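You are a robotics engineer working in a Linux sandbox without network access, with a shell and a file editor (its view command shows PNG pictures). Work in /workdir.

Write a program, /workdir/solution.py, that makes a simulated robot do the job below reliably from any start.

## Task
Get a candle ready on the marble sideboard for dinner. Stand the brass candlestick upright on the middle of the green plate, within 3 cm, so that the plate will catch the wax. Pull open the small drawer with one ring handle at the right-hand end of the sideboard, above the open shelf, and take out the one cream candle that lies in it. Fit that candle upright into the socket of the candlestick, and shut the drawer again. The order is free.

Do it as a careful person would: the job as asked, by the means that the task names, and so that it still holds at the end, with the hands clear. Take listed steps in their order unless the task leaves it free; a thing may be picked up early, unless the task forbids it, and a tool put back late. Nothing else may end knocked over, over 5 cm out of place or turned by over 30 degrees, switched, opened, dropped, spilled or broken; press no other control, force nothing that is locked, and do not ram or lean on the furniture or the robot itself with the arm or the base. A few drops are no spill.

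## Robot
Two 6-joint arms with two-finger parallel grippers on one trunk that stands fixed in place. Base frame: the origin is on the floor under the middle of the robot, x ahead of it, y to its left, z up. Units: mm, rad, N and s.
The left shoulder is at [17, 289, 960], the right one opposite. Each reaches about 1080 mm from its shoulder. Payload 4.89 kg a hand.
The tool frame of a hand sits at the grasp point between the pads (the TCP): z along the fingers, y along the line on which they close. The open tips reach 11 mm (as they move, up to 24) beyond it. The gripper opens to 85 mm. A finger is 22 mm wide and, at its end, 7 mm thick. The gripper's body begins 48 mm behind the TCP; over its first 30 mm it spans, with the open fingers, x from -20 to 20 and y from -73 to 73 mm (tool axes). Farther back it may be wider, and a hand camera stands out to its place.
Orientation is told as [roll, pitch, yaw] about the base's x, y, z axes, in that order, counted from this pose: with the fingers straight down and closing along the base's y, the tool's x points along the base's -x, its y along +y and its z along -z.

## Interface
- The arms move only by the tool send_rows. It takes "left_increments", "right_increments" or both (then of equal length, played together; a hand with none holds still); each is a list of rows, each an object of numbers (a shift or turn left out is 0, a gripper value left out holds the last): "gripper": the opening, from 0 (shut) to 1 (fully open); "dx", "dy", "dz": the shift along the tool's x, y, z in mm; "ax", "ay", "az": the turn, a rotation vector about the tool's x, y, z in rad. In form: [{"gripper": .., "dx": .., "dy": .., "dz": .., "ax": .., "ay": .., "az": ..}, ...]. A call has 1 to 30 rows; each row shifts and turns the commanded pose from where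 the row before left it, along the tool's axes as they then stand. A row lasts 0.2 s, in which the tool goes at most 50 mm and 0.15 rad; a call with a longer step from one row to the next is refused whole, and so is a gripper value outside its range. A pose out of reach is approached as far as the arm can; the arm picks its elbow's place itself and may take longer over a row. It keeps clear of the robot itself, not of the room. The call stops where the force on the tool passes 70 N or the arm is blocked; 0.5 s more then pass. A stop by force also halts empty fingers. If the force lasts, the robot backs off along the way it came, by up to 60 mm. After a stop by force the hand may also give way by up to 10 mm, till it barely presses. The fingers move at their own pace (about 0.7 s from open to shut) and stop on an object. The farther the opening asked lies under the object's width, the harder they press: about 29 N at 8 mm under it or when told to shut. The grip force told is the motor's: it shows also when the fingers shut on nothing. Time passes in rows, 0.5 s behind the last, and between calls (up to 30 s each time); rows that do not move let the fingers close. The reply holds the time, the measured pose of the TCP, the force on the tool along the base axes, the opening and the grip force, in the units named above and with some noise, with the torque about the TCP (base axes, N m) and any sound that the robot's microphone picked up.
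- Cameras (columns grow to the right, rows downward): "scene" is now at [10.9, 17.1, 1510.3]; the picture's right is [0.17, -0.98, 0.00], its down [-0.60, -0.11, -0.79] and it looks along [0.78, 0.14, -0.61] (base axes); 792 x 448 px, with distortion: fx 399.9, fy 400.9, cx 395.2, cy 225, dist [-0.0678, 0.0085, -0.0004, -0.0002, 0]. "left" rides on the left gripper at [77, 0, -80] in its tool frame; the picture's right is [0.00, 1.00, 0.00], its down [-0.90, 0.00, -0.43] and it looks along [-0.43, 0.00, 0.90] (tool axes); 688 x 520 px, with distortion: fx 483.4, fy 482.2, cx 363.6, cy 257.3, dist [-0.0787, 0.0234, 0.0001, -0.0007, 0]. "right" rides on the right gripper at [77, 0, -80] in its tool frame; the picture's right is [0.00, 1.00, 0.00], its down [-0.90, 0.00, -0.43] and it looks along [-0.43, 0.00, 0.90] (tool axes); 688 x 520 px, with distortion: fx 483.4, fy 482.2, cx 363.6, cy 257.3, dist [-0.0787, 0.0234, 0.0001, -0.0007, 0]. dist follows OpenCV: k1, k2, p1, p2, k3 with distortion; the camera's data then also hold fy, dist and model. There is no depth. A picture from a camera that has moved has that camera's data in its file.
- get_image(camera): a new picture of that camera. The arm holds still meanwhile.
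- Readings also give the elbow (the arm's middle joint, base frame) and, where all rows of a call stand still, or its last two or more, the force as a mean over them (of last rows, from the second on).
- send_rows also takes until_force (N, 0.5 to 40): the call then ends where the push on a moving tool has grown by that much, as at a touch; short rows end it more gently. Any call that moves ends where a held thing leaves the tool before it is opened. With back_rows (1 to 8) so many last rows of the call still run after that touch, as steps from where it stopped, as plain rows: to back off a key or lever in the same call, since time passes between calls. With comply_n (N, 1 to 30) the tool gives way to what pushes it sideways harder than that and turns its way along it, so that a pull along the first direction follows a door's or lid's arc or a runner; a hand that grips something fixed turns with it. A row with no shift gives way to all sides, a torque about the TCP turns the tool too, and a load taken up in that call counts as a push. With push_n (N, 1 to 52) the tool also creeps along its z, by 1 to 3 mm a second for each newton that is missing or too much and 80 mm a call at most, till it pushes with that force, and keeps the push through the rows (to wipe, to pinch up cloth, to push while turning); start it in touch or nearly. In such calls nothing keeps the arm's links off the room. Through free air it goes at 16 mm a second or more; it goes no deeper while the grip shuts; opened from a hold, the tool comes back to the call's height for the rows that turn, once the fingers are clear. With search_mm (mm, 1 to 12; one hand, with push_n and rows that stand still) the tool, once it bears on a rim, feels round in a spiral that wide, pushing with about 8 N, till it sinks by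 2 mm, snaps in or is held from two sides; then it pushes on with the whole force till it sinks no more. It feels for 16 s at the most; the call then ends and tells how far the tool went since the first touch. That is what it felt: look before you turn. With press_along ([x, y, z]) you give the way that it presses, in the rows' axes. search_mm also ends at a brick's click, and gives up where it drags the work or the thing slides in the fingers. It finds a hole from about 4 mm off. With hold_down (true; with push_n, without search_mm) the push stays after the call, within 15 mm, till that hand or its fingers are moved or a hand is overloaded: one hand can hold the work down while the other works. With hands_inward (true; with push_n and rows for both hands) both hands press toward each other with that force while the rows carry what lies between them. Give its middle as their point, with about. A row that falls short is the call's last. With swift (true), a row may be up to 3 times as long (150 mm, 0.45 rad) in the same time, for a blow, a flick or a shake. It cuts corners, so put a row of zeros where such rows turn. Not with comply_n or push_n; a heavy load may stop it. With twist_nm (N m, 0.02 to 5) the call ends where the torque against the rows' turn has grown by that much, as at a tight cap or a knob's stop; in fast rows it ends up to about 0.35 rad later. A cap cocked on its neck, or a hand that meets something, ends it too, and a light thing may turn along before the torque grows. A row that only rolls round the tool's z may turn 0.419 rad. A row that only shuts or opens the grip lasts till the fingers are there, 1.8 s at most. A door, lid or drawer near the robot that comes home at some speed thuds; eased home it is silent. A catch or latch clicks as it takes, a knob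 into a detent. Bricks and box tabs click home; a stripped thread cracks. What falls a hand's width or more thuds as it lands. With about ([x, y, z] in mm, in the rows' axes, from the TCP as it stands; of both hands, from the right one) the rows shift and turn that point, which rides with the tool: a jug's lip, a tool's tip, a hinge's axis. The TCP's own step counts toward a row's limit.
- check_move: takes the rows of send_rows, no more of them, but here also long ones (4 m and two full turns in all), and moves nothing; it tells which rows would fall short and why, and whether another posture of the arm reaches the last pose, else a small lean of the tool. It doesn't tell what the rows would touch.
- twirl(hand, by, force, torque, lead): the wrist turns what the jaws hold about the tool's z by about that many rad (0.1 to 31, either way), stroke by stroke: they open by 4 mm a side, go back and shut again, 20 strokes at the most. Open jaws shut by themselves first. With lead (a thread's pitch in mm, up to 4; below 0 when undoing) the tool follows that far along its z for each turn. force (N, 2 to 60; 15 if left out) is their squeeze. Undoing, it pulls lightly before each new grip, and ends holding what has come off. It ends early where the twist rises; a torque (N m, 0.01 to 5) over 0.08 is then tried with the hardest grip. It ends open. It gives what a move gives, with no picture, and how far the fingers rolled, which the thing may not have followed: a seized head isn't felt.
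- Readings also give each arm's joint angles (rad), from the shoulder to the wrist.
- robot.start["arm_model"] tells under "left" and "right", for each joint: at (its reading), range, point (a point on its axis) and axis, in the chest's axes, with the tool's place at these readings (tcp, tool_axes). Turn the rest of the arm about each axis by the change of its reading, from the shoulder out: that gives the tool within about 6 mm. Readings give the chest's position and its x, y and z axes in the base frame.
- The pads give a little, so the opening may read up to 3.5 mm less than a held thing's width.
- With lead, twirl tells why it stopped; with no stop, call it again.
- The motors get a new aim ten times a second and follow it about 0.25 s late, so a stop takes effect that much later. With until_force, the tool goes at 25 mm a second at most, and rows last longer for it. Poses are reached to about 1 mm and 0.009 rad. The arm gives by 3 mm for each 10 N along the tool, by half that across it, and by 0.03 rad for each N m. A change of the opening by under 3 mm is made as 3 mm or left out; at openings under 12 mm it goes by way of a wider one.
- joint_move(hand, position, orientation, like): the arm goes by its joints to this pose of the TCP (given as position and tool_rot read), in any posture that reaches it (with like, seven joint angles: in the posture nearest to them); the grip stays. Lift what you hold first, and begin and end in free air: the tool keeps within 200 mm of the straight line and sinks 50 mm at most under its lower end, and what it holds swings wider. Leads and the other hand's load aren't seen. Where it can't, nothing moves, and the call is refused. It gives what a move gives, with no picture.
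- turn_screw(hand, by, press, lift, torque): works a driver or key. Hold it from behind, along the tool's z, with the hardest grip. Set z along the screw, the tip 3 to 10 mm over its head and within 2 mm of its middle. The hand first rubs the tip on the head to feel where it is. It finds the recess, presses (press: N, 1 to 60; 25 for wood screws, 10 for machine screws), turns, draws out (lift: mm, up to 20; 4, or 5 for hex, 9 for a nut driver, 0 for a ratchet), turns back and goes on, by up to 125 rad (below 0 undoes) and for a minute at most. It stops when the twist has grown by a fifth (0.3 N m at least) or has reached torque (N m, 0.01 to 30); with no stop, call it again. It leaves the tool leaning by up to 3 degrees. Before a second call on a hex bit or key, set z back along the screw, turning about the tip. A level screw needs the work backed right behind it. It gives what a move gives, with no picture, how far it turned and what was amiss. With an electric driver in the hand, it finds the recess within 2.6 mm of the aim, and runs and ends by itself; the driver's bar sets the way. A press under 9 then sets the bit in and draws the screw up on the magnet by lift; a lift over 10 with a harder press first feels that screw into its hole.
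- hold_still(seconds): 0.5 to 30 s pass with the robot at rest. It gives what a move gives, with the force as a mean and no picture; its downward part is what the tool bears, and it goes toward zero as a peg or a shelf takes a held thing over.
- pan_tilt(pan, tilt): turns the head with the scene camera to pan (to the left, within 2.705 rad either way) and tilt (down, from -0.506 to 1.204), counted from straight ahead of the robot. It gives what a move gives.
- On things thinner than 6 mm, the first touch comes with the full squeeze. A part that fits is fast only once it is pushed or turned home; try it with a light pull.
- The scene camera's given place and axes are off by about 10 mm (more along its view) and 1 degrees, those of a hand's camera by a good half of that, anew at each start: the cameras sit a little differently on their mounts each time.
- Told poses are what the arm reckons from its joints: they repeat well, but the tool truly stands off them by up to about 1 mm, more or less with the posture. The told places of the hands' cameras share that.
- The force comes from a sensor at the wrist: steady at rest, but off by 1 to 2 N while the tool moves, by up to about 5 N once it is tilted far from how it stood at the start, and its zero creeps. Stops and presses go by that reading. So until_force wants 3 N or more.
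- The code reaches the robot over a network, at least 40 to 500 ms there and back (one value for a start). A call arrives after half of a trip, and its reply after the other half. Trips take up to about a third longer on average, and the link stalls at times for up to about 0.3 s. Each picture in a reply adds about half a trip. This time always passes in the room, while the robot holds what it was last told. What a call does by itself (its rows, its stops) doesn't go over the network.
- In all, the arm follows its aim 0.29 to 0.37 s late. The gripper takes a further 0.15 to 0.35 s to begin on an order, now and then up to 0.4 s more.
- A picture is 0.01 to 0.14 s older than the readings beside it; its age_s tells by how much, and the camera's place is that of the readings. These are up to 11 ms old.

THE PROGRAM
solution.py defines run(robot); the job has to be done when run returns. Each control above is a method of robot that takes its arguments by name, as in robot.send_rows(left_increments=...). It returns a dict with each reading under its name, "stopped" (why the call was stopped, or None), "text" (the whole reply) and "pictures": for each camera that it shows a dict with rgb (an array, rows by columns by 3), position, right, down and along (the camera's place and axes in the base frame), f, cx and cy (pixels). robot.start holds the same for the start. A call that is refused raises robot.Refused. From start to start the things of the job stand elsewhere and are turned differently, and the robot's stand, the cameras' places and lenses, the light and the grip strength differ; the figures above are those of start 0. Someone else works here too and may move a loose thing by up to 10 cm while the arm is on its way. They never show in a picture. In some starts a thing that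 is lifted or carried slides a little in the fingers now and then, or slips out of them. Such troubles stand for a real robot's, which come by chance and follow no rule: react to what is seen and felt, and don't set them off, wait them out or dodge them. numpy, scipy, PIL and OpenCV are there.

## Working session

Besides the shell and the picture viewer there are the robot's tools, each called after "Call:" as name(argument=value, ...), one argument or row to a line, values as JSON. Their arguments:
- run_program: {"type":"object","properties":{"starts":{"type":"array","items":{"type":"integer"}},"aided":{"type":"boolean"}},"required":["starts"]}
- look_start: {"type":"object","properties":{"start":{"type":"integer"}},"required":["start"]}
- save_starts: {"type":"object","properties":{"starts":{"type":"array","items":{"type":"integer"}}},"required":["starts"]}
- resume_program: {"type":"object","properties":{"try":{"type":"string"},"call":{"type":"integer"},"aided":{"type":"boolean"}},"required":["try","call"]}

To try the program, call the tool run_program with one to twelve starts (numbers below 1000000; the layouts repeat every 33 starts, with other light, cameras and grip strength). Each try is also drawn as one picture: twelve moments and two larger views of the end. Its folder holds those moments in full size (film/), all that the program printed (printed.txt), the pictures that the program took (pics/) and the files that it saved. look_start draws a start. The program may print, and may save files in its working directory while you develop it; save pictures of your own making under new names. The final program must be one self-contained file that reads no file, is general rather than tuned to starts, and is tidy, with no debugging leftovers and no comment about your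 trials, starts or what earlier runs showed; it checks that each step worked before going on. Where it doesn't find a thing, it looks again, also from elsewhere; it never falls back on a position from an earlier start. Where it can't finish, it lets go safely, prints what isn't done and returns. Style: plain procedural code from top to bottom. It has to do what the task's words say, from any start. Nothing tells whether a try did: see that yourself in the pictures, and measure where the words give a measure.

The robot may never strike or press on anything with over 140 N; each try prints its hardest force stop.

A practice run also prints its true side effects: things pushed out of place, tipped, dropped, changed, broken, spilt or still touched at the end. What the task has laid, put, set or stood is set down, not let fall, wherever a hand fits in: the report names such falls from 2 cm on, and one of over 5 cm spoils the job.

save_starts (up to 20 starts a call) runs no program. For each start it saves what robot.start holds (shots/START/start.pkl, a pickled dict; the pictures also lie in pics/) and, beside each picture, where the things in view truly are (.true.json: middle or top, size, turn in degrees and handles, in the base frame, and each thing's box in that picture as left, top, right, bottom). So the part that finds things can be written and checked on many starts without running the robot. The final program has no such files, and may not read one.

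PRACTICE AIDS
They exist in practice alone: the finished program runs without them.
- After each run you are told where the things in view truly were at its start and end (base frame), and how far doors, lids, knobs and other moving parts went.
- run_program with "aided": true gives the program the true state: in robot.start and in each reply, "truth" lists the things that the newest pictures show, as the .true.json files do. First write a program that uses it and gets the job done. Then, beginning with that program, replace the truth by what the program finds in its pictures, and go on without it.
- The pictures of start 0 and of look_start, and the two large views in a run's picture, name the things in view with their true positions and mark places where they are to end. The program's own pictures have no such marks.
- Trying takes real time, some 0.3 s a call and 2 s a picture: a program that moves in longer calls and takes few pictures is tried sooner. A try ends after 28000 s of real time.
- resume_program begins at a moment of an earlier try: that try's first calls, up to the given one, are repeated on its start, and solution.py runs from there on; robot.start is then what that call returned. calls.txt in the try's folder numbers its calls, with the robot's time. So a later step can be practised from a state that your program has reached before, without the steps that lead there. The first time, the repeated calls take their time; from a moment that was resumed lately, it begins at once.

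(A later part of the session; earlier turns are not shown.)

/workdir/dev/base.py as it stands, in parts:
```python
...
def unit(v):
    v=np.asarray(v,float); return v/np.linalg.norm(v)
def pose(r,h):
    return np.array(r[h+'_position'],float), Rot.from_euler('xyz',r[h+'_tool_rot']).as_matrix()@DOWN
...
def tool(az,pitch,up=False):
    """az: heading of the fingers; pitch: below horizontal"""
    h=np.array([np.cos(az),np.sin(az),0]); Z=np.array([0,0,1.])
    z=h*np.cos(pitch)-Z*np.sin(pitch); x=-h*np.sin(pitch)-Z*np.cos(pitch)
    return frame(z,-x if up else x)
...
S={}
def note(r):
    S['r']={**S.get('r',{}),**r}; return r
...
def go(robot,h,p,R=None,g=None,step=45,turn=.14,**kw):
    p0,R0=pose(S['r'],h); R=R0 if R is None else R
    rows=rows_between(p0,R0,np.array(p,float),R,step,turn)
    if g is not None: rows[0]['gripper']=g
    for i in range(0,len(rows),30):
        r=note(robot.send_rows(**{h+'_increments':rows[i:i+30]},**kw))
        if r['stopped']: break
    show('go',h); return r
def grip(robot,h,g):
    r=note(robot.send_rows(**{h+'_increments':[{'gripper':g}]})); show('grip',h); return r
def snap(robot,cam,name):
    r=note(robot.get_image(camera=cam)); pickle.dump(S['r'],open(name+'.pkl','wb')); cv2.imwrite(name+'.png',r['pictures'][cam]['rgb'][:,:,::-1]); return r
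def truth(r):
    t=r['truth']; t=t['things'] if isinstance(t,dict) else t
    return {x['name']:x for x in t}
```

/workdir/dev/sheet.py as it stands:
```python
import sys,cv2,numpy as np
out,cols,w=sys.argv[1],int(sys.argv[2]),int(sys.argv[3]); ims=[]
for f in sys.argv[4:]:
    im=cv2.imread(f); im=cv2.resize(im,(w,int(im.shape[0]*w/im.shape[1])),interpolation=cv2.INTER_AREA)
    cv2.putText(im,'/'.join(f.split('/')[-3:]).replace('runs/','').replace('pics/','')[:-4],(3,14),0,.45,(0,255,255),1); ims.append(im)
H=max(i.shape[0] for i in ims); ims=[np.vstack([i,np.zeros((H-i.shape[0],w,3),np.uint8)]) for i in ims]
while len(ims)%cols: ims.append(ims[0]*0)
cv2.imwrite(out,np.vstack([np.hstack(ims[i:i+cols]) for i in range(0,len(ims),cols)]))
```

View /workdir/dev/s.png

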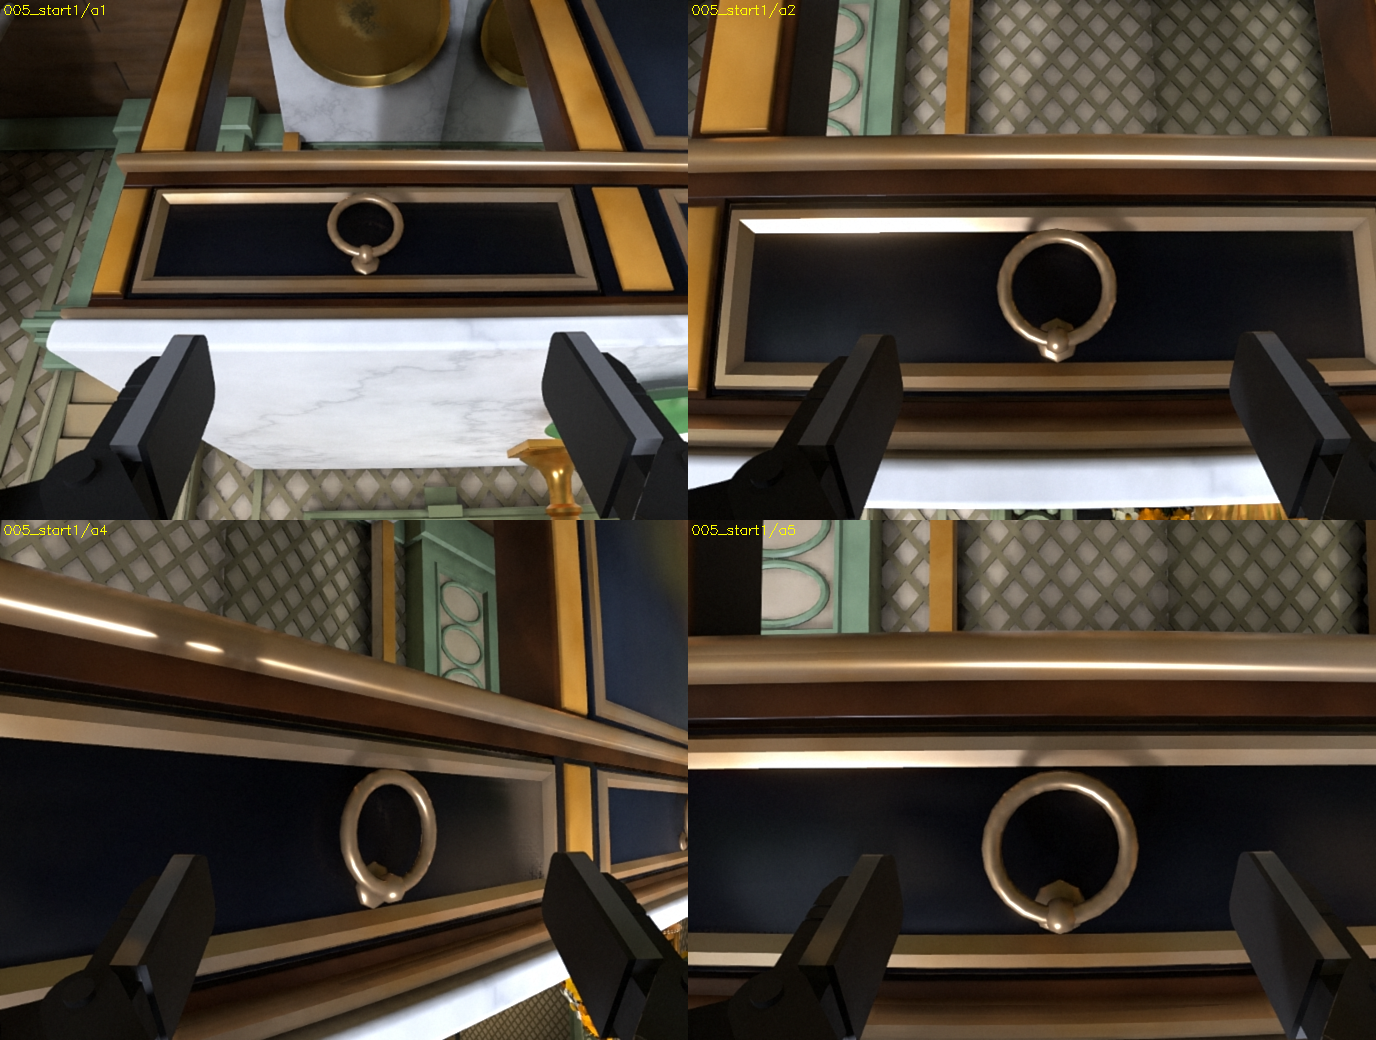

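View /workdir/dev/s2.png

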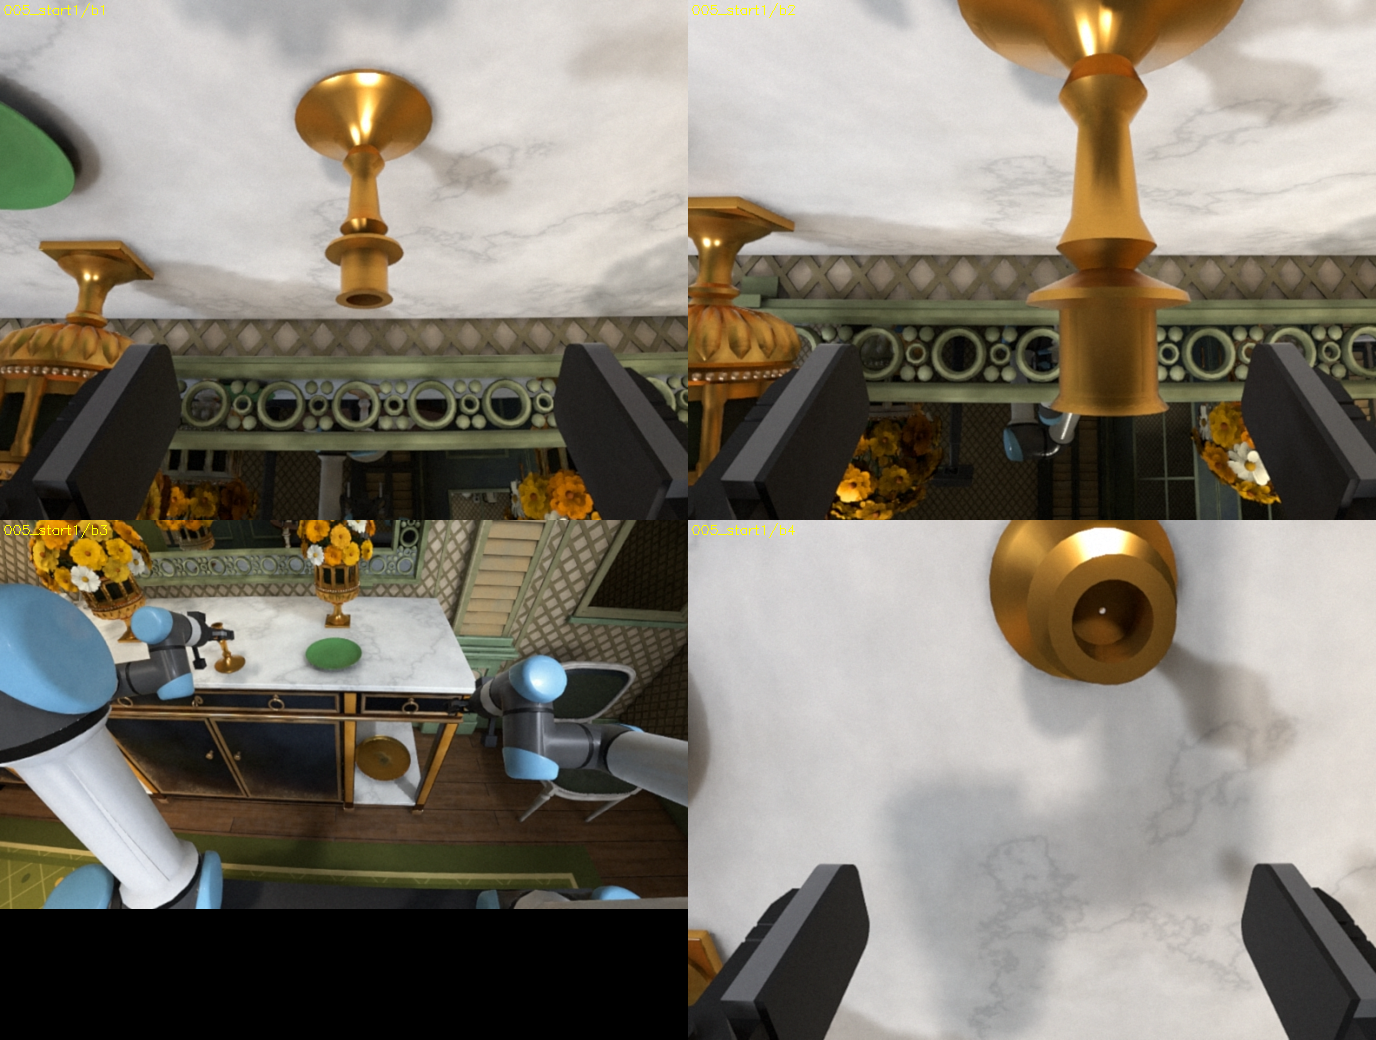

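```bash
cd /workdir/dev; cat > e2.py <<'EOF'
def run(robot):
    note(robot.start); d=np.radians
    T=truth(robot.start); hd=np.array(T['candle drawer']['handles'][0]); ring=hd+[0,0,24]
    h='right'; R=tool(0,d(20))
    go(robot,h,[520,hd[1],1000],tool(0,d(55)))
    go(robot,h,ring+[-50,0,0],R,g=0.85)
    go(robot,h,ring+[10,0,0],R,step=5,until_force=6); print(S['r']['text']); snap(robot,h,'a1')
    p,_=pose(S['r'],h)
    go(robot,h,p+[-10,0,0],R)
    grip(robot,h,0.5); snap(robot,h,'a2')
    p,_=pose(S['r'],h)
    for a in [30,60,80]:
        go(robot,h,p+25*np.array([-np.sin(d(a)),0,1-np.cos(d(a))]),R,step=5)
    snap(robot,h,'a3')
    p,_=pose(S['r'],h)
    for k in range(1,6):
        go(robot,h,p+[-50*k,0,0],tool(0,d(20+5*k)),step=15)
    snap(robot,h,'a4'); snap(robot,'scene','a5'); print(S['r']['truth'])
    grip(robot,h,0.85)
    p,_=pose(S['r'],h)
    go(robot,h,p+[-30,0,30]); snap(robot,h,'a6')
    go(robot,h,p+[-20,0,130])
    go(robot,h,[600,hd[1],1000],tool(0,d(90)),g=1); snap(robot,h,'a7'); print(S['r']['truth'])
EOF
cat base.py e2.py > ../solution.py
```

```text
(no output)
```

Call:
run_program(
  starts=[1],
  aided=true,
)

```text
start 1: the program ran to its end; ended at 39 s after 24 calls; force stops 0; side effects: none; picture: runs/006_start1/film.png
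truly, at the start (base frame, mm): candle drawer middle [934.0, -195.0, 818.0], slid to 0.0 (shut 0.0, open 400.0); brass candlestick middle [850.0, 416.0, 1006.0], turned -58.0 degrees; side plate top [854.0, 72.0, 936.0], turned -117.0 degrees; candlestick socket top [850.0, 416.0, 1050.0], turned -58.0 degrees
truly, at the end (base frame, mm): candle drawer middle [680.0, -195.0, 818.0], slid to 253.7 (shut 0.0, open 400.0); brass candlestick middle [850.0, 416.0, 1006.0], turned -58.0 degrees; side plate top [854.0, 72.0, 936.0], turned -117.0 degrees; spare candle middle [723.0, -234.0, 806.0], turned -90.0 degrees; candlestick socket top [850.0, 416.0, 1050.0], turned -58.0 degrees; candle drawer ring middle [447.0, -195.0, 833.0], turned to 3.2 degrees (shut 0.0, open 120.0); side plate middle [854.0, 72.0, 940.0], turned -117.0 degrees
truly, parts that move: candle drawer slides from 0 (shut) to 400 (open) mm: 0 at the start, 0 to 253.7 on the way, 253.7 at the end; candle drawer ring turns from 0 (shut) to 120 (open) degrees: 0 at the start, 0 to 81.7 on the way, 3.2 at the end
 [680.0, -195.0, 818.0], 'handles': [[448.0, -195.0, 808.0]], 'moves': 'slides', 'axis': [-1.0, 0.0, 0.0], 'now': 253.6, 'shut_open': [0.0, 400.0]}, {'name': 'brass candlestick', 'centre': [850.0, 416.0, 1006.0], 'size': [108.0, 105.0, 152.0], 'yaw': -58.0, 'tilt': 0, 'foot_top_z': [930.0, 1082.0]}, {'name': 'side plate', 'top': [854.0, 72.0, 936.0], 'size': [117.0, 117.0], 'yaw': -117.0}, {'name': 'spare candle', 'centre': [723.0, -234.0, 806.0], 'size': [27.0, 27.0, 356.0], 'yaw': -90.0, 'tilt': 91, 'foot_top_z': [788.0, 825.0]}, {'name': 'candlestick socket', 'top': [850.0, 416.0, 1050.0], 'size': [24.0, 24.0], 'yaw': -58.0}, {'name': 'candle drawer ring', 'centre': [426.0, -195.0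, 846.0], 'moves': 'turns', 'axis': [0.0, 1.0, 0.0], 'pivot': [448.0, -195.0, 857.0], 'now': 64.4, 'shut_open': [0.0, 120.0]}]
grip t 30.6 [409.6, -195.2, 851.9] [-0.009, -0.786, 0.009] F [1.8, -0.1, 1.1] M [0.01, 0.3, 0.08] op 72.1 0.0 q [0.415, 0.422, 0.0, 2.704, 3.866, 1.862, 0.297] stop None []
go t 32.9 [379.7, -194.8, 881.1] [-0.009, -0.784, 0.009] F [1.5, -0.6, 1.0] M [0.06, 0.27, 0.13] op 72.1 0.0 q [0.469, 0.236, 0.0, 2.751, 3.711, 1.897, 0.339] stop None []
go t 35.1 [389.7, -196.2, 982.4] [-0.009, -0.778, 0.009] F [1.4, 0.0, 0.7] M [0.0, 0.23, 0.07] op 72.1 0.1 q [0.443, -0.25, 0.0, 2.628, 3.105, 1.878, 0.319] stop None []
go t 38.2 [599.6, -194.8, 1000.8] [0.0, -0.005, 0.0] F [0.0, -0.2, 0.4] M [0.01, -0.01, -0.01] op 85.0 0.1 q [0.164, 0.234, 0.0, 1.677, 1.916, 1.571, 0.164] stop None []
[{'name': 'candle drawer', 'centre': [680.0, -195.0, 818.0], 'handles': [[448.0, -195.0, 808.0]], 'moves': 'slides', 'axis': [-1.0, 0.0, 0.0], 'now': 253.7, 'shut_open': [0.0, 400.0]}, {'name': 'brass candlestick', 'centre': [850.0, 416.0, 1006.0], 'size': [108.0, 105.0, 152.0], 'yaw': -58.0, 'tilt': 0, 'foot_top_z': [930.0, 1082.0]}, {'name': 'side plate', 'top': [854.0, 72.0, 936.0], 'size': [117.0, 117.0], 'yaw': -117.0}, {'name': 'spare candle', 'centre': [723.0, -234.0, 806.0], 'size': [27.0, 27.0, 356.0], 'yaw': -90.0, 'tilt': 91, 'foot_top_z': [788.0, 825.0]}, {'name': 'candlestick socket', 'top': [850.0, 416.0, 1050.0], 'size': [24.0, 24.0], 'yaw': -58.0}, {'name': 'candle drawer ring', 'centre': [447.0, -195.0, 833.0], 'moves': 'turns', 'axis': [0.0, 1.0, 0.0], 'pivot': [448.0, -195.0, 857.0], 'now': 3.2, 'shut_open': [0.0, 120.0]}, {'name': 'side plate', 'centre': [854.0, 72.0, 940.0], 'size': [200.0, 197.0, 20.0], 'yaw': -117.0, 'tilt': 0, 'foot_top_z': [930.0, 950.0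]}]
```

```bash
cd /workdir/dev; R=../runs/006_start1; cut -c1-200 $R/printed.txt | head -42; python3 sheet.py s.png 3 560 $R/a1.png $R/a2.png $R/a3.png $R/a4.png $R/a5.png $R/a7.png
```

```text
go t 2.5 [519.3, -194.6, 1000.8] [0.004, -0.607, -0.003] F [1.4, -0.7, 0.7] M [0.06, 0.25, 0.11] op 85.0 0.0 q [0.262, -0.056, 0.0, 2.288, 2.824, 1.717, 0.22] stop None []
go t 4.6 [652.4, -195.5, 831.9] [-0.014, -1.218, 0.009] F [1.5, 0.6, 1.4] M [-0.05, 0.28, 0.03] op 72.4 0.0 q [0.236, 0.934, 0.0, 2.129, 4.273, 1.796, 0.08] stop None []
go t 7.7 [694.1, -195.0, 831.5] [-0.012, -1.223, 0.014] F [-0.1, 1.0, 0.7] M [-0.04, 0.16, 0.03] op 72.4 0.0 q [0.211, 0.951, 0.0, 2.026, 4.194, 1.768, 0.068] stop stopped in row 11 (right hand): the 
t: 7.7
left_position: [358.5, 149.2, 1303.2]
left_tool_rot: [0.0, 0.0, 0.0]
left_ft_force: [0.0, 0.2, -0.2]
left_moment: [-0.03, 0.0, 0.01]
left_opening: 85.0
left_grip_force: 0.0
left_joint angles: [0.398, -0.176, 0.0, 1.307, 1.131, 1.571, 0.398]
left_elbow: [-12.1, 442.0, 1377.9]
right_position: [694.1, -195.0, 831.5]
right_tool_rot: [-0.012, -1.223, 0.014]
right_ft_force: [-0.1, 1.0, 0.7]
right_moment: [-0.04, 0.16, 0.03]
right_opening: 72.4
right_grip_force: 0.0
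right_joint angles: [0.211, 0.951, 0.0, 2.026, 4.194, 1.768, 0.068]
right_elbow: [397.0, -340.1, 1206.8]
right joints allow a turn about the tool's z of: [2.967, -3.142]
chest position: [-0.0, 0.1, 960.1]
chest axes: [[1.0, 0.0, 0.0], [0.0, 1.0, 0.0], [0.0, 0.0, 1.0]]
head pan, tilt: [0.042, 0.799]
stopped in row 11 (right hand): the force on the tool changed by as much as was asked; the commanded pose now lies on the row's line, as far along as the tool got
go t 9.6 [684.4, -194.6, 831.3] [0.014, -1.222, -0.007] F [1.8, 0.3, 1.2] M [-0.03, 0.28, 0.05] op 72.4 0.0 q [0.215, 0.948, 0.0, 2.051, 4.213, 1.766, 0.077] stop None []
grip t 11.5 [684.5, -195.4, 831.4] [0.012, -1.222, -0.008] F [1.2, -0.3, 1.8] M [-0.23, 0.27, -0.5] op 55.6 35.0 q [0.215, 0.948, 0.0, 2.053, 4.213, 1.77, 0.077] stop None []
go t 13.8 [672.9, -195.2, 834.4] [-0.002, -1.222, 0.0] F [4.5, -2.0, -0.9] M [0.04, 0.23, 0.23] op 55.6 35.1 q [0.223, 0.935, 0.0, 2.082, 4.231, 1.78, 0.077] stop None []
go t 15.5 [663.2, -195.4, 843.4] [0.0, -1.222, 0.0] F [5.4, -0.2, 0.6] M [0.04, 0.35, 0.05] op 55.6 34.8 q [0.229, 0.908, 0.0, 2.114, 4.236, 1.785, 0.079] stop None []
go t 16.9 [659.4, -195.3, 851.9] [-0.002, -1.22, 0.002] F [4.5, 1.4, -1.0] M [-0.11, 0.27, -0.1] op 55.6 34.8 q [0.23, 0.881, 0.0, 2.131, 4.225, 1.785, 0.08] stop None []
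go t 19.4 [609.5, -195.3, 852.9] [0.0, -1.142, 0.0] F [5.9, -0.8, 2.3] M [0.27, 0.19, 0.88] op 55.6 34.5 q [0.257, 0.806, 0.0, 2.269, 4.203, 1.805, 0.11] stop None []
go t 21.3 [559.7, -195.1, 851.9] [0.0, -1.049, -0.002] F [6.3, -0.5, 2.0] M [0.03, 0.22, -0.26] op 55.6 34.6 q [0.286, 0.723, 0.0, 2.396, 4.15, 1.82, 0.147] stop None []
go t 23.1 [509.0, -195.2, 852.9] [0.002, -0.96, -0.002] F [6.2, 1.0, 3.5] M [0.43, 0.24, 0.2] op 55.6 35.0 q [0.321, 0.63, 0.0, 2.513, 4.079, 1.831, 0.188] stop None []
go t 25.1 [459.1, -195.5, 851.7] [0.005, -0.873, -0.002] F [5.7, 4.1, 4.0] M [-0.13, 0.17, -0.1] op 55.6 34.8 q [0.36, 0.539, 0.0, 2.618, 3.999, 1.84, 0.237] stop None []
go t 26.9 [409.9, -195.3, 852.6] [-0.003, -0.787, 0.002] F [5.8, 4.1, 2.8] M [-0.09, 0.22, -0.59] op 55.6 34.8 q [0.415, 0.421, 0.0, 2.704, 3.866, 1.862, 0.3] stop None []
[{'name': 'candle drawer', 'centre': [680.0, -195.0, 818.0], 'handles': [[448.0, -195.0, 808.0]], 'moves': 'slides', 'axis': [-1.0, 0.0, 0.0], 'now': 253.6, 'shut_open': [0.0, 400.0]}, {'name': 'brass
grip t 30.6 [409.6, -195.2, 851.9] [-0.009, -0.786, 0.009] F [1.8, -0.1, 1.1] M [0.01, 0.3, 0.08] op 72.1 0.0 q [0.415, 0.422, 0.0, 2.704, 3.866, 1.862, 0.297] stop None []
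go t 32.9 [379.7, -194.8, 881.1] [-0.009, -0.784, 0.009] F [1.5, -0.6, 1.0] M [0.06, 0.27, 0.13] op 72.1 0.0 q [0.469, 0.236, 0.0, 2.751, 3.711, 1.897, 0.339] stop None []
go t 35.1 [389.7, -196.2, 982.4] [-0.009, -0.778, 0.009] F [1.4, 0.0, 0.7] M [0.0, 0.23, 0.07] op 72.1 0.1 q [0.443, -0.25, 0.0, 2.628, 3.105, 1.878, 0.319] stop None []
go t 38.2 [599.6, -194.8, 1000.8] [0.0, -0.005, 0.0] F [0.0, -0.2, 0.4] M [0.01, -0.01, -0.01] op 85.0 0.1 q [0.164, 0.234, 0.0, 1.677, 1.916, 1.571, 0.164] stop None []
[{'name': 'candle drawer', 'centre': [680.0, -195.0, 818.0], 'handles': [[448.0, -195.0, 808.0]], 'moves': 'slides', 'axis': [-1.0, 0.0, 0.0], 'now': 253.7, 'shut_open': [0.0, 400.0]}, {'name': 'brass
```

View /workdir/dev/s.png

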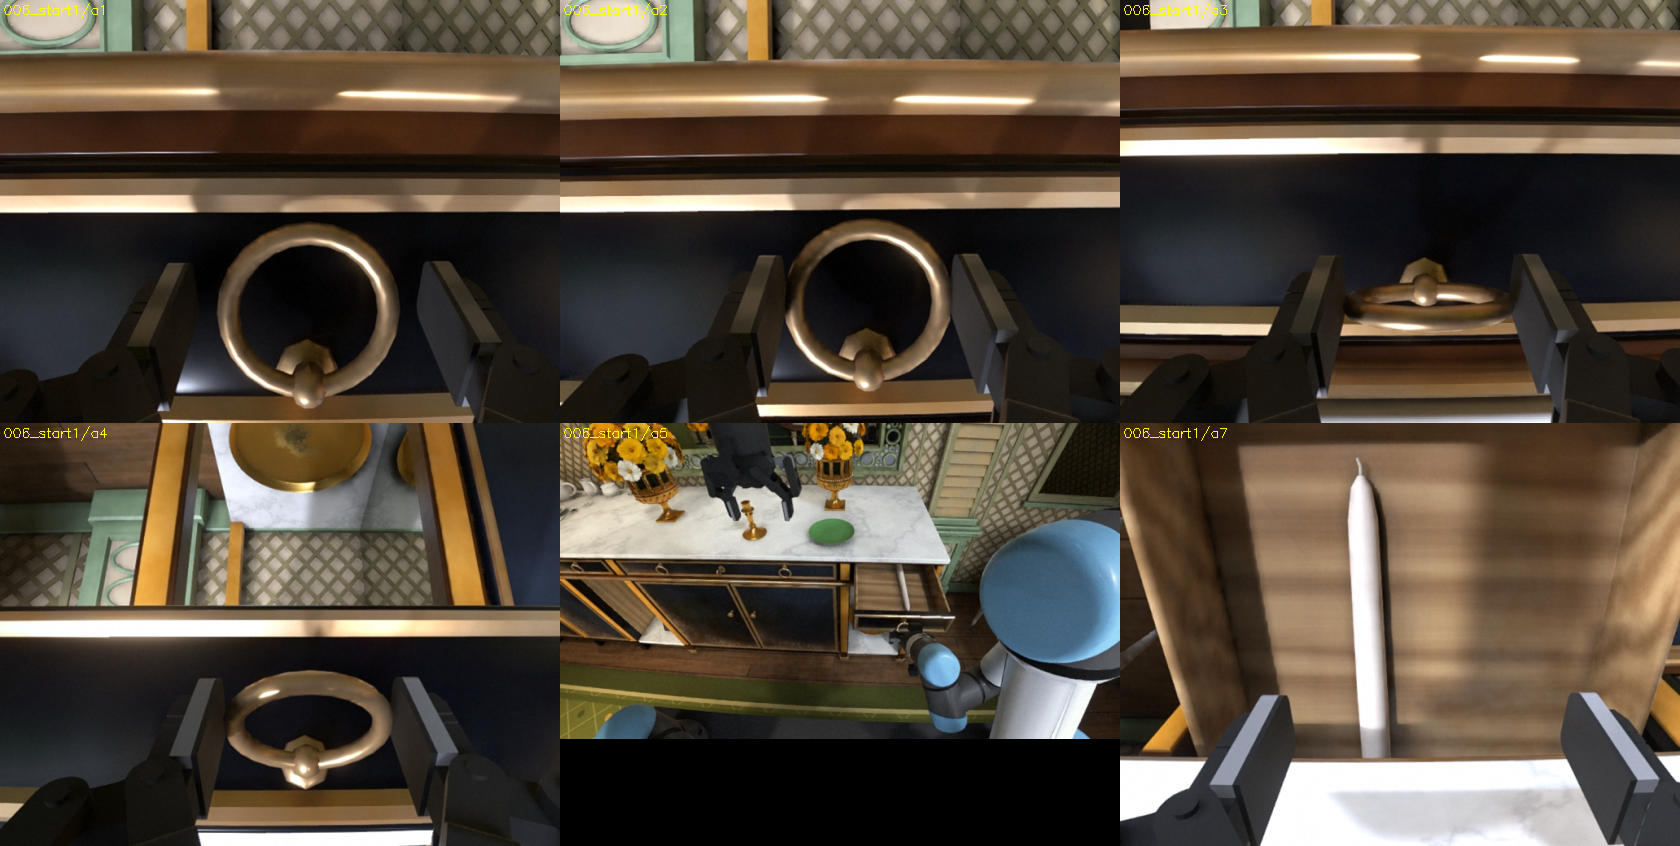

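View /workdir/runs/006_start1/film.png

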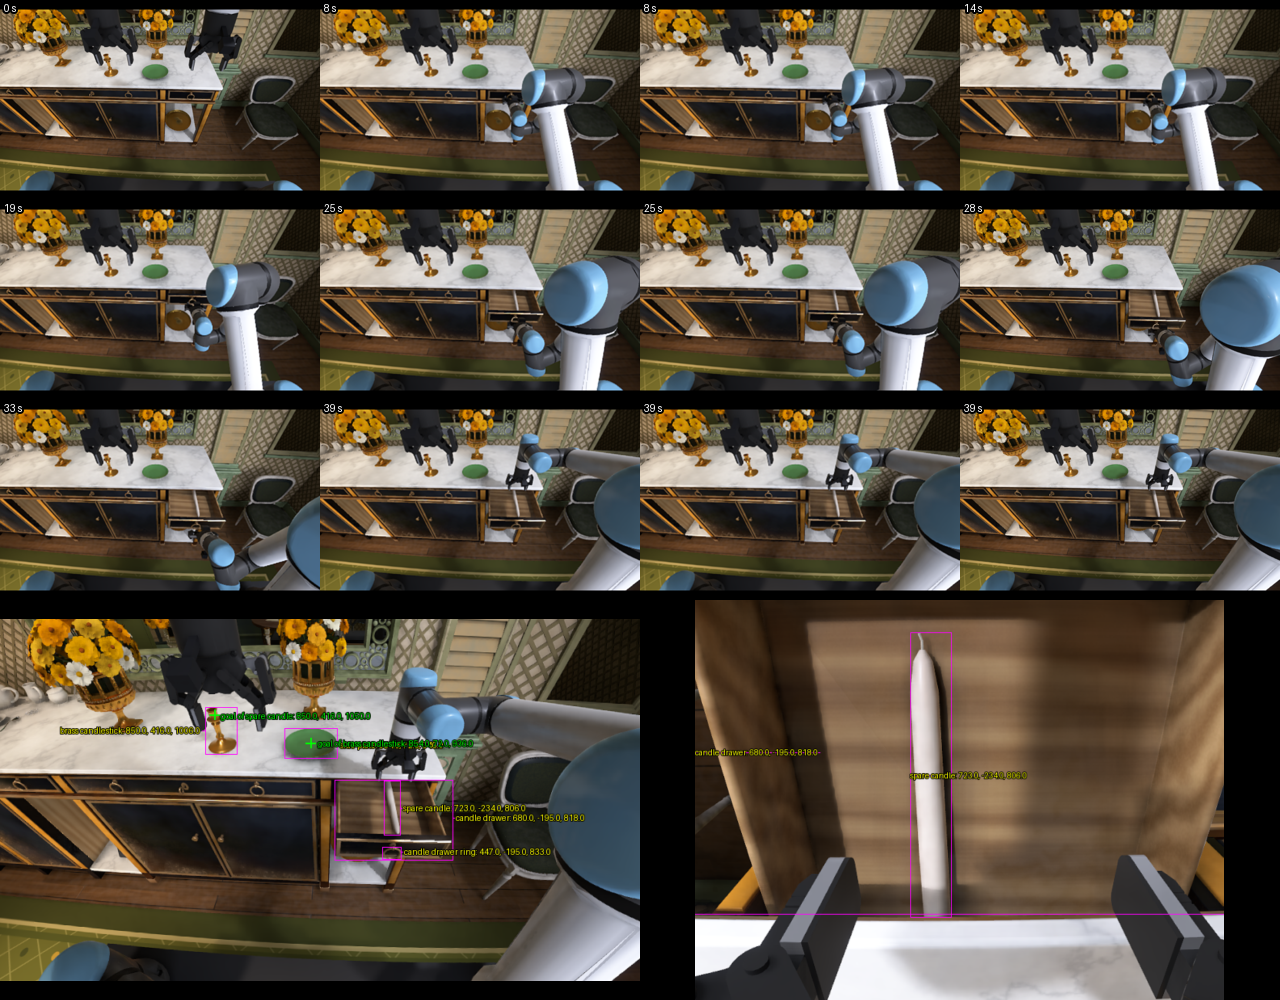

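```bash
cd /workdir/dev; cat > meas.py <<'EOF'
from base import *
import json,sys
np.set_printoptions(precision=1,suppress=True,linewidth=160)
def K(c): return np.array([[c['f'],0,c['cx']],[0,c['fy'],c['cy']],[0,0,1]])
def axes(c): return np.column_stack([c['right'],c['down'],c['along']])
def ray(c,uv):
    n=cv2.undistortPoints(np.array(uv,float).reshape(-1,1,2),K(c),np.array(c['dist'],float)).reshape(-1,2)
    return np.c_[n,np.ones(len(n))]@axes(c).T
def on(c,uv,axis,val):
    d=ray(c,uv); p=np.array(c['position']); return p+d*((val-p[axis])/d[:,axis])[:,None]
def tri(obs):
    A=np.zeros((3,3));b=np.zeros(3)
    for c,uv in obs:
        d=unit(ray(c,uv)[0]); M=np.eye(3)-np.outer(d,d); A+=M; b+=M@c['position']
    return np.linalg.solve(A,b)
def L(run,name,cam):
    import glob
    return pickle.load(open(glob.glob(f'/workdir/runs/{run}*/{name}.pkl')[0],'rb'))['pictures'][cam]
if __name__=='__main__':
    a1=L('005','a1','right');a2=L('005','a2','right');a5=L('005','a5','right')
    print('ring',tri([(a1,(365,226)),(a2,(369,287)),(a5,(372,329))]))
    print('marble lower edge',tri([(a1,(365,320)),(a2,(369,455))]))
    print('marble upper edge',tri([(a1,(365,351)),(a2,(369,507))]))
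    print('rail',tri([(a1,(365,161)),(a2,(369,153)),(a5,(372,138))]))
    print('front top',tri([(a1,(365,296)),(a2,(369,394)),(a5,(372,455))]))
    print('front bottom',tri([(a1,(365,184)),(a2,(369,201)),(a5,(372,211))]))
    print('corners',on(a1,[(47,345),(252,468),(500,467)],2,930))
    print('drawer sides',on(a1,[(127,296),(604,296),(152,186),(578,186)],0,714))
    b1=L('005','b1','left');b2=L('005','b2','left')
    print('vase foot',on(b1,[(40,243),(123,242),(154,276)],2,930), on(b1,[(363,70),(296,118),(432,118)],2,930))
    b=on(b2,[(368,412),(421,412),(425,412),(478,412),(371,398),(469,398),(371,306),(469,306),(339,298),(501,298),(390,268),(450,268),(368,245),(469,245),(383,215),(451,215),(390,124),(439,124),(371,95),(458,95)],0,850); print(b)
EOF
python3 meas.py
```

```text
ring [ 703.7 -192.2  827.9]
marble lower edge [ 703.1 -192.8  901.6]
marble upper edge [ 701.7 -192.8  923.1]
rail [ 710.7 -192.   760.1]
front top [ 716.8 -192.   877.6]
front bottom [ 707.  -192.1  786.5]
corners [[ 675.5 -380.8  930. ]
 [1318.8 -390.6  930. ]
 [1309.4   43.3  930. ]]
drawer sides [[ 714.  -360.8  879.8]
 [ 714.   -25.3  879.7]
 [ 714.  -364.5  782.3]
 [ 714.   -22.1  782.1]]
vase foot [[1063.1   15.9  930. ]
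 [1061.5  123.7  930. ]
 [1171.8  118.4  930. ]] [[790.7 417.6 930. ]
 [840.7 364.5 930. ]
 [840.9 472.1 930. ]]
[[ 850.   419.9 1089.6]
 [ 850.   443.1 1089.6]
 [ 850.   444.9 1089.6]
 [ 850.   468.3 1089.8]
 [ 850.   421.2 1083.5]
 [ 850.   464.5 1083.7]
 [ 850.   421.2 1043. ]
 [ 850.   465.6 1043. ]
 [ 850.   406.7 1039.4]
 [ 850.   480.5 1039.4]
 [ 850.   429.9 1025.6]
 [ 850.   457.4 1025.5]
 [ 850.   419.8 1014.8]
 [ 850.   466.6 1014.7]
 [ 850.   426.8 1000.5]
 [ 850.   458.6 1000.4]
 [ 850.   430.5  954.9]
 [ 850.   454.3  954.7]
 [ 850.   421.3  939.5]
 [ 850.   464.2  939.2]]
```

```bash
cd /workdir/dev; cat > kin.py <<'EOF'
import numpy as np, cv2, pickle, time
from types import SimpleNamespace as Record
from scipy.spatial.transform import Rotation
UP = np.array([0., 0., 1.])
DOWN_POSE = np.diag([-1., 1., -1.])
SIDE = {"left": -1., "right": 1.}
UPPER_ARM, FOREARM, WRIST_SHIFT, WRIST_LINK, HAND_LENGTH = 425., 392., 134., 100., 242.
deg = np.radians
def unit(v):
    v = np.asarray(v, float); return v / np.linalg.norm(v, axis=-1, keepdims=True)
def turn(v): return Rotation.from_rotvec(v).as_matrix()
def turn_vector(R): return Rotation.from_matrix(R).as_rotvec()
def level(a): return np.array([np.cos(a), np.sin(a), 0.])
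def hand_axes(heading, pitch, camera_on_top=False):
    z = level(heading) * np.cos(pitch) - UP * np.sin(pitch)
    y = np.cross(UP, level(heading)) * (-1 if camera_on_top else 1)
    return np.column_stack([np.cross(y, z), y, z])
def connect(robot):
    s = robot.start
    bot = Record(robot=robot, now=dict(s), aim={}, base={}, limits={}, pictures=dict(s['pictures']))
    for h in SIDE:
        m = s['arm_model'][h]
        bot.base[h] = np.array(s['chest position']) + np.array(m['point'][0]) @ np.array(s['chest axes'])
        bot.limits[h] = np.delete(np.array(m['range']), 2, 0)
        bot.aim[h] = pose(bot, h)
    return bot
def pose(bot, h):
    return np.array(bot.now[h + '_position'], float), Rotation.from_euler('xyz', bot.now[h + '_tool_rot']).as_matrix() @ DOWN_POSE
def joints_for(bot, h, p, R):
    s = SIDE[h]; p = np.atleast_2d(p); R = np.broadcast_to(R, (len(p), 3, 3))
    z = R[:, :, 2]; w = p - HAND_LENGTH * z - bot.base[h]
    with np.errstate(invalid='ignore'):
        th = np.arctan2(w[:, 1], w[:, 0]) - np.arcsin(s * WRIST_SHIFT / np.hypot(w[:, 0], w[:, 1]))
        e = np.stack([np.cos(th), np.sin(th), 0 * th], 1); n = np.cross(UP, e)
        q5 = np.arccos(np.clip(s * (z * n).sum(1), -1, 1))
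        phi = np.arctan2(-(z * e).sum(1), -z[:, 2])
        a = e * np.cos(phi)[:, None] - UP * np.sin(phi)[:, None]
        j = w - WRIST_LINK * a; r, hh = (j * e).sum(1), j[:, 2]
        q3 = np.arccos((r * r + hh * hh - UPPER_ARM ** 2 - FOREARM ** 2) / (2 * UPPER_ARM * FOREARM))
        q1 = np.arctan2(r, hh) - np.arctan2(FOREARM * np.sin(q3), UPPER_ARM + FOREARM * np.cos(q3))
        q6 = s * np.arctan2((a * R[:, :, 1]).sum(1), -(a * R[:, :, 0]).sum(1))
    return np.stack([s * th, q1, q3, q1 + q3 - phi, q5, q6], 1)
def chain(bot, h, q):
    s = SIDE[h]; q = np.atleast_2d(q); c = lambda v: np.cos(v)[:, None]; si = lambda v: np.sin(v)[:, None]
    th = s * q[:, 0]; e = np.stack([np.cos(th), np.sin(th), 0 * th], 1); n = s * np.cross(UP, e)
    phi = q[:, 1] + q[:, 2] - q[:, 3]
    upper = UPPER_ARM * (e * si(q[:, 1]) + UP * c(q[:, 1])); fore = FOREARM * (e * si(q[:, 1] + q[:, 2]) + UP * c(q[:, 1] + q[:, 2]))
    a = e * c(phi) - UP * si(phi); z = n * c(q[:, 4]) - (UP * c(phi) + e * si(phi)) * si(q[:, 4])
    x = -a * c(q[:, 5]) - s * np.cross(z, a) * si(q[:, 5])
    sh = bot.base[h] + WRIST_SHIFT * n; el = bot.base[h] + upper; w1 = el + fore; w2 = w1 + WRIST_SHIFT * n; w3 = w2 + WRIST_LINK * a
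    return w3 + HAND_LENGTH * z, np.stack([x, np.cross(z, x), z], 2), [sh, sh + upper, el, w1, w2, w3]
def take(bot, r):
    bot.now.update(r); bot.pictures.update(r['pictures']); return r
def show(bot, tag, h):
    r = bot.now; p, R = pose(bot, h)
    print(tag, h, 't', r['t'], r[h + '_position'], 'err', (p - bot.aim[h][0]).round(1), (1000 * turn_vector(R @ bot.aim[h][1].T)).round(), 'F', r[h + '_ft_force'], 'M', r[h + '_moment'], 'op', r[h + '_opening'], r[h + '_grip_force'], 'q', np.round(r[h + '_joint angles'], 2), r['stopped'] or '', [l for l in r['text'].split('\n') if 'sound' in l or 'hear' in l or 'short' in l])
def follow(bot, h, poses, step=45., spin=.14, grip=None, **kw):
    p0, R0 = bot.aim[h]; rows = []
    for p1, R1 in poses:
        w = turn_vector(R0.T @ R1); n = max(1, int(np.ceil(max(np.linalg.norm(p1 - p0) / step, np.linalg.norm(w) / spin))))
        for i in range(n):
            d = (R0 @ turn(w * i / n)).T @ (p1 - p0) / n
            rows.append((dict(zip(('dx', 'dy', 'dz', 'ax', 'ay', 'az'), map(float, np.r_[d, w / n]))), (p0 + (p1 - p0) * (i + 1) / n, R0 @ turn(w * (i + 1) / n))))
        p0, R0 = p1, R1
    if grip is not None: rows[0][0]['gripper'] = grip / 85
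    for i in range(0, len(rows), 30):
        part = rows[i:i + 30]
        r = take(bot, bot.robot.send_rows(**{h + '_increments': [x[0] for x in part]}, **kw))
        bot.aim[h] = part[-1][1]
        if r['stopped']:
            bot.aim[h] = pose(bot, h); break
    show(bot, 'go', h); return not r['stopped']
def go(bot, h, p, R=None, **kw): return follow(bot, h, [(np.array(p, float), bot.aim[h][1] if R is None else R)], **kw)
def jgo(bot, h, p, R, **kw):
    q0 = joints_for(bot, h, *bot.aim[h])[0]; q1 = joints_for(bot, h, p, R)[0]
    print('jgo', q0.round(2), q1.round(2))
    n = int(np.ceil(np.abs(q1 - q0).max() / .12)) + 1
    P, Rs, _ = chain(bot, h, np.linspace(q0, q1, n + 1)[1:]); return follow(bot, h, list(zip(P, Rs)), **kw)
def grip(bot, h, mm):
    r = take(bot, bot.robot.send_rows(**{h + '_increments': [{'gripper': mm / 85}]})); show(bot, 'grip', h)
def snap(bot, cam, name):
    r = take(bot, bot.robot.get_image(camera=cam)); d = dict(bot.now); d['pictures'] = r['pictures']
    pickle.dump(d, open(name + '.pkl', 'wb')); cv2.imwrite(name + '.png', r['pictures'][cam]['rgb'][:, :, ::-1]); return r['pictures'][cam]
def truth(bot):
    bot.T = {**getattr(bot, 'T', {}), **{x['name'] + ('' if 'centre' in x else ' top'): x for x in bot.now['truth']}}; return bot.T
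def look_axes(heading, pitch): return hand_axes(heading, pitch + deg(25.5))
def cam_pose(target, heading, pitch, dist, roll=0.):
    R = look_axes(heading, pitch); along = R @ np.array([-.43, 0, .903]); R = turn(along * roll) @ R
    return np.asarray(target) - along * dist - R @ np.array([77., 0, -80]), R
EOF
cat > k2.py <<'EOF'
from kin import *
np.set_printoptions(precision=3,suppress=True,linewidth=160)
for i in (1,15):
  s=pickle.load(open(f'../shots/{i}/start.pkl','rb')); bot=connect(Record(start=s))
  for h in SIDE:
    q=joints_for(bot,h,*pose(bot,h)); print(q,s[h+'_joint angles'],chain(bot,h,q)[0],s[h+'_position'],chain(bot,h,q)[1].round(2).tolist())
R=Rotation.from_euler('xyz',[-0.006, -1.049, 0.703]).as_matrix()@DOWN_POSE
q=joints_for(bot,'right',[632.4, -265.4, 847.3],R); print(q,[-0.283, 0.691, 0.0, 2.33, 3.791, 0.766, -0.642],chain(bot,'right',q)[0],chain(bot,'right',q)[1]-R)
EOF
python3 k2.py
cat > e3.py <<'EOF'
def run(robot):
    bot=connect(robot); T=truth(bot); D=T['candle drawer']
    ring=np.array(D['handles'][0])+[0,0,24]; U=-unit(D['axis']); V=np.cross(UP,U); az=np.arctan2(U[1],U[0])
    h='right' if abs(az)<.3 else 'left'; o='left' if h=='right' else 'right'
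    if h=='left': jgo(bot,o,np.array([450,-450,1250.]),hand_axes(0,deg(70)))
    jgo(bot,h,ring-200*U+200*UP,hand_axes(az,deg(65))); snap(bot,h,'r1')
    R=hand_axes(az,deg(30))
    go(bot,h,ring-70*U+30*UP,R,grip=75); snap(bot,h,'r2')
    follow(bot,h,[(ring-30*U+3*UP,R),(ring-13*U+6*UP,R)],step=15)
    grip(bot,h,40); p=bot.aim[h][0]
    path=[(p+25*(-U*np.sin(a)+UP*(1-np.cos(a))),R) for a in deg([15,30,45,60,75])]
    follow(bot,h,path,step=10); p=bot.aim[h][0]; hold=p+R[:,2]*14
    path=[]
    for t in np.linspace(0,1,29)[1:]:
        Q=hand_axes(az,deg(30+45*t)); path.append((hold-385*t*U-Q[:,2]*14,Q))
    follow(bot,h,path); snap(bot,h,'r3')
    grip(bot,h,75)
    go(bot,h,bot.aim[h][0]+160*UP)
    jgo(bot,h,ring-130*U+220*UP,hand_axes(az,deg(90)),grip=85); snap(bot,h,'c1'); print(truth(bot)['spare candle'],truth(bot)['candle drawer'])
    jgo(bot,h,ring-180*U+200*UP,hand_axes(az,deg(70))); snap(bot,h,'c2')
    snap(bot,'scene','c3')
    jgo(bot,h,ring-100*U+400*UP,hand_axes(az+(1.5 if h=='right' else -1.5),deg(90)))
    jgo(bot,h,np.array([500,0,1150.]),hand_axes(2.9 if h=='right' else -2.9,deg(60))); snap(bot,h,'body')
EOF
cat kin.py e3.py > ../solution.py
```

```text
[[ 0.398 -0.176  1.308  1.132  1.571  0.398]] [0.398, -0.176, 0.0, 1.307, 1.131, 1.571, 0.398] [[ 358.5  149.1 1303.2]] [358.5, 149.1, 1303.2] [[[-1.0, -0.0, -0.0], [0.0, 1.0, -0.0], [0.0, -0.0, -1.0]]]
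[[ 0.431 -0.156  1.341  1.185  1.571  0.433]] [0.431, -0.155, 0.0, 1.34, 1.185, 1.571, 0.433] [[ 365.  -132.2 1285.4]] [365.0, -132.2, 1285.4] [[[-1.0, 0.0, -0.0], [0.0, 1.0, 0.0], [0.0, 0.0, -1.0]]]
[[-0.523 -0.523  1.322  0.799  1.568 -0.521]] [-0.524, -0.524, 0.0, 1.321, 0.798, 1.569, -0.522] [[ 272.9  387.5 1359.9]] [272.9, 387.5, 1359.9] [[[-1.0, -0.0, 0.0], [-0.0, 1.0, -0.0], [-0.0, -0.0, -1.0]]]
[[0.765 0.231 1.059 1.288 1.571 0.763]] [0.764, 0.23, 0.0, 1.059, 1.288, 1.571, 0.763] [[ 380.7   73.8 1240. ]] [380.7, 73.8, 1240.0] [[[-1.0, -0.0, -0.0], [-0.0, 1.0, -0.0], [0.0, -0.0, -1.0]]]
[[-0.283  0.692  2.331  3.793  0.768 -0.641]] [-0.283, 0.691, 0.0, 2.33, 3.791, 0.766, -0.642] [[ 632.4 -265.4  847.3]] [[[ 0.  0.  0.]
  [-0.  0. -0.]
  [ 0. -0. -0.]]]
```

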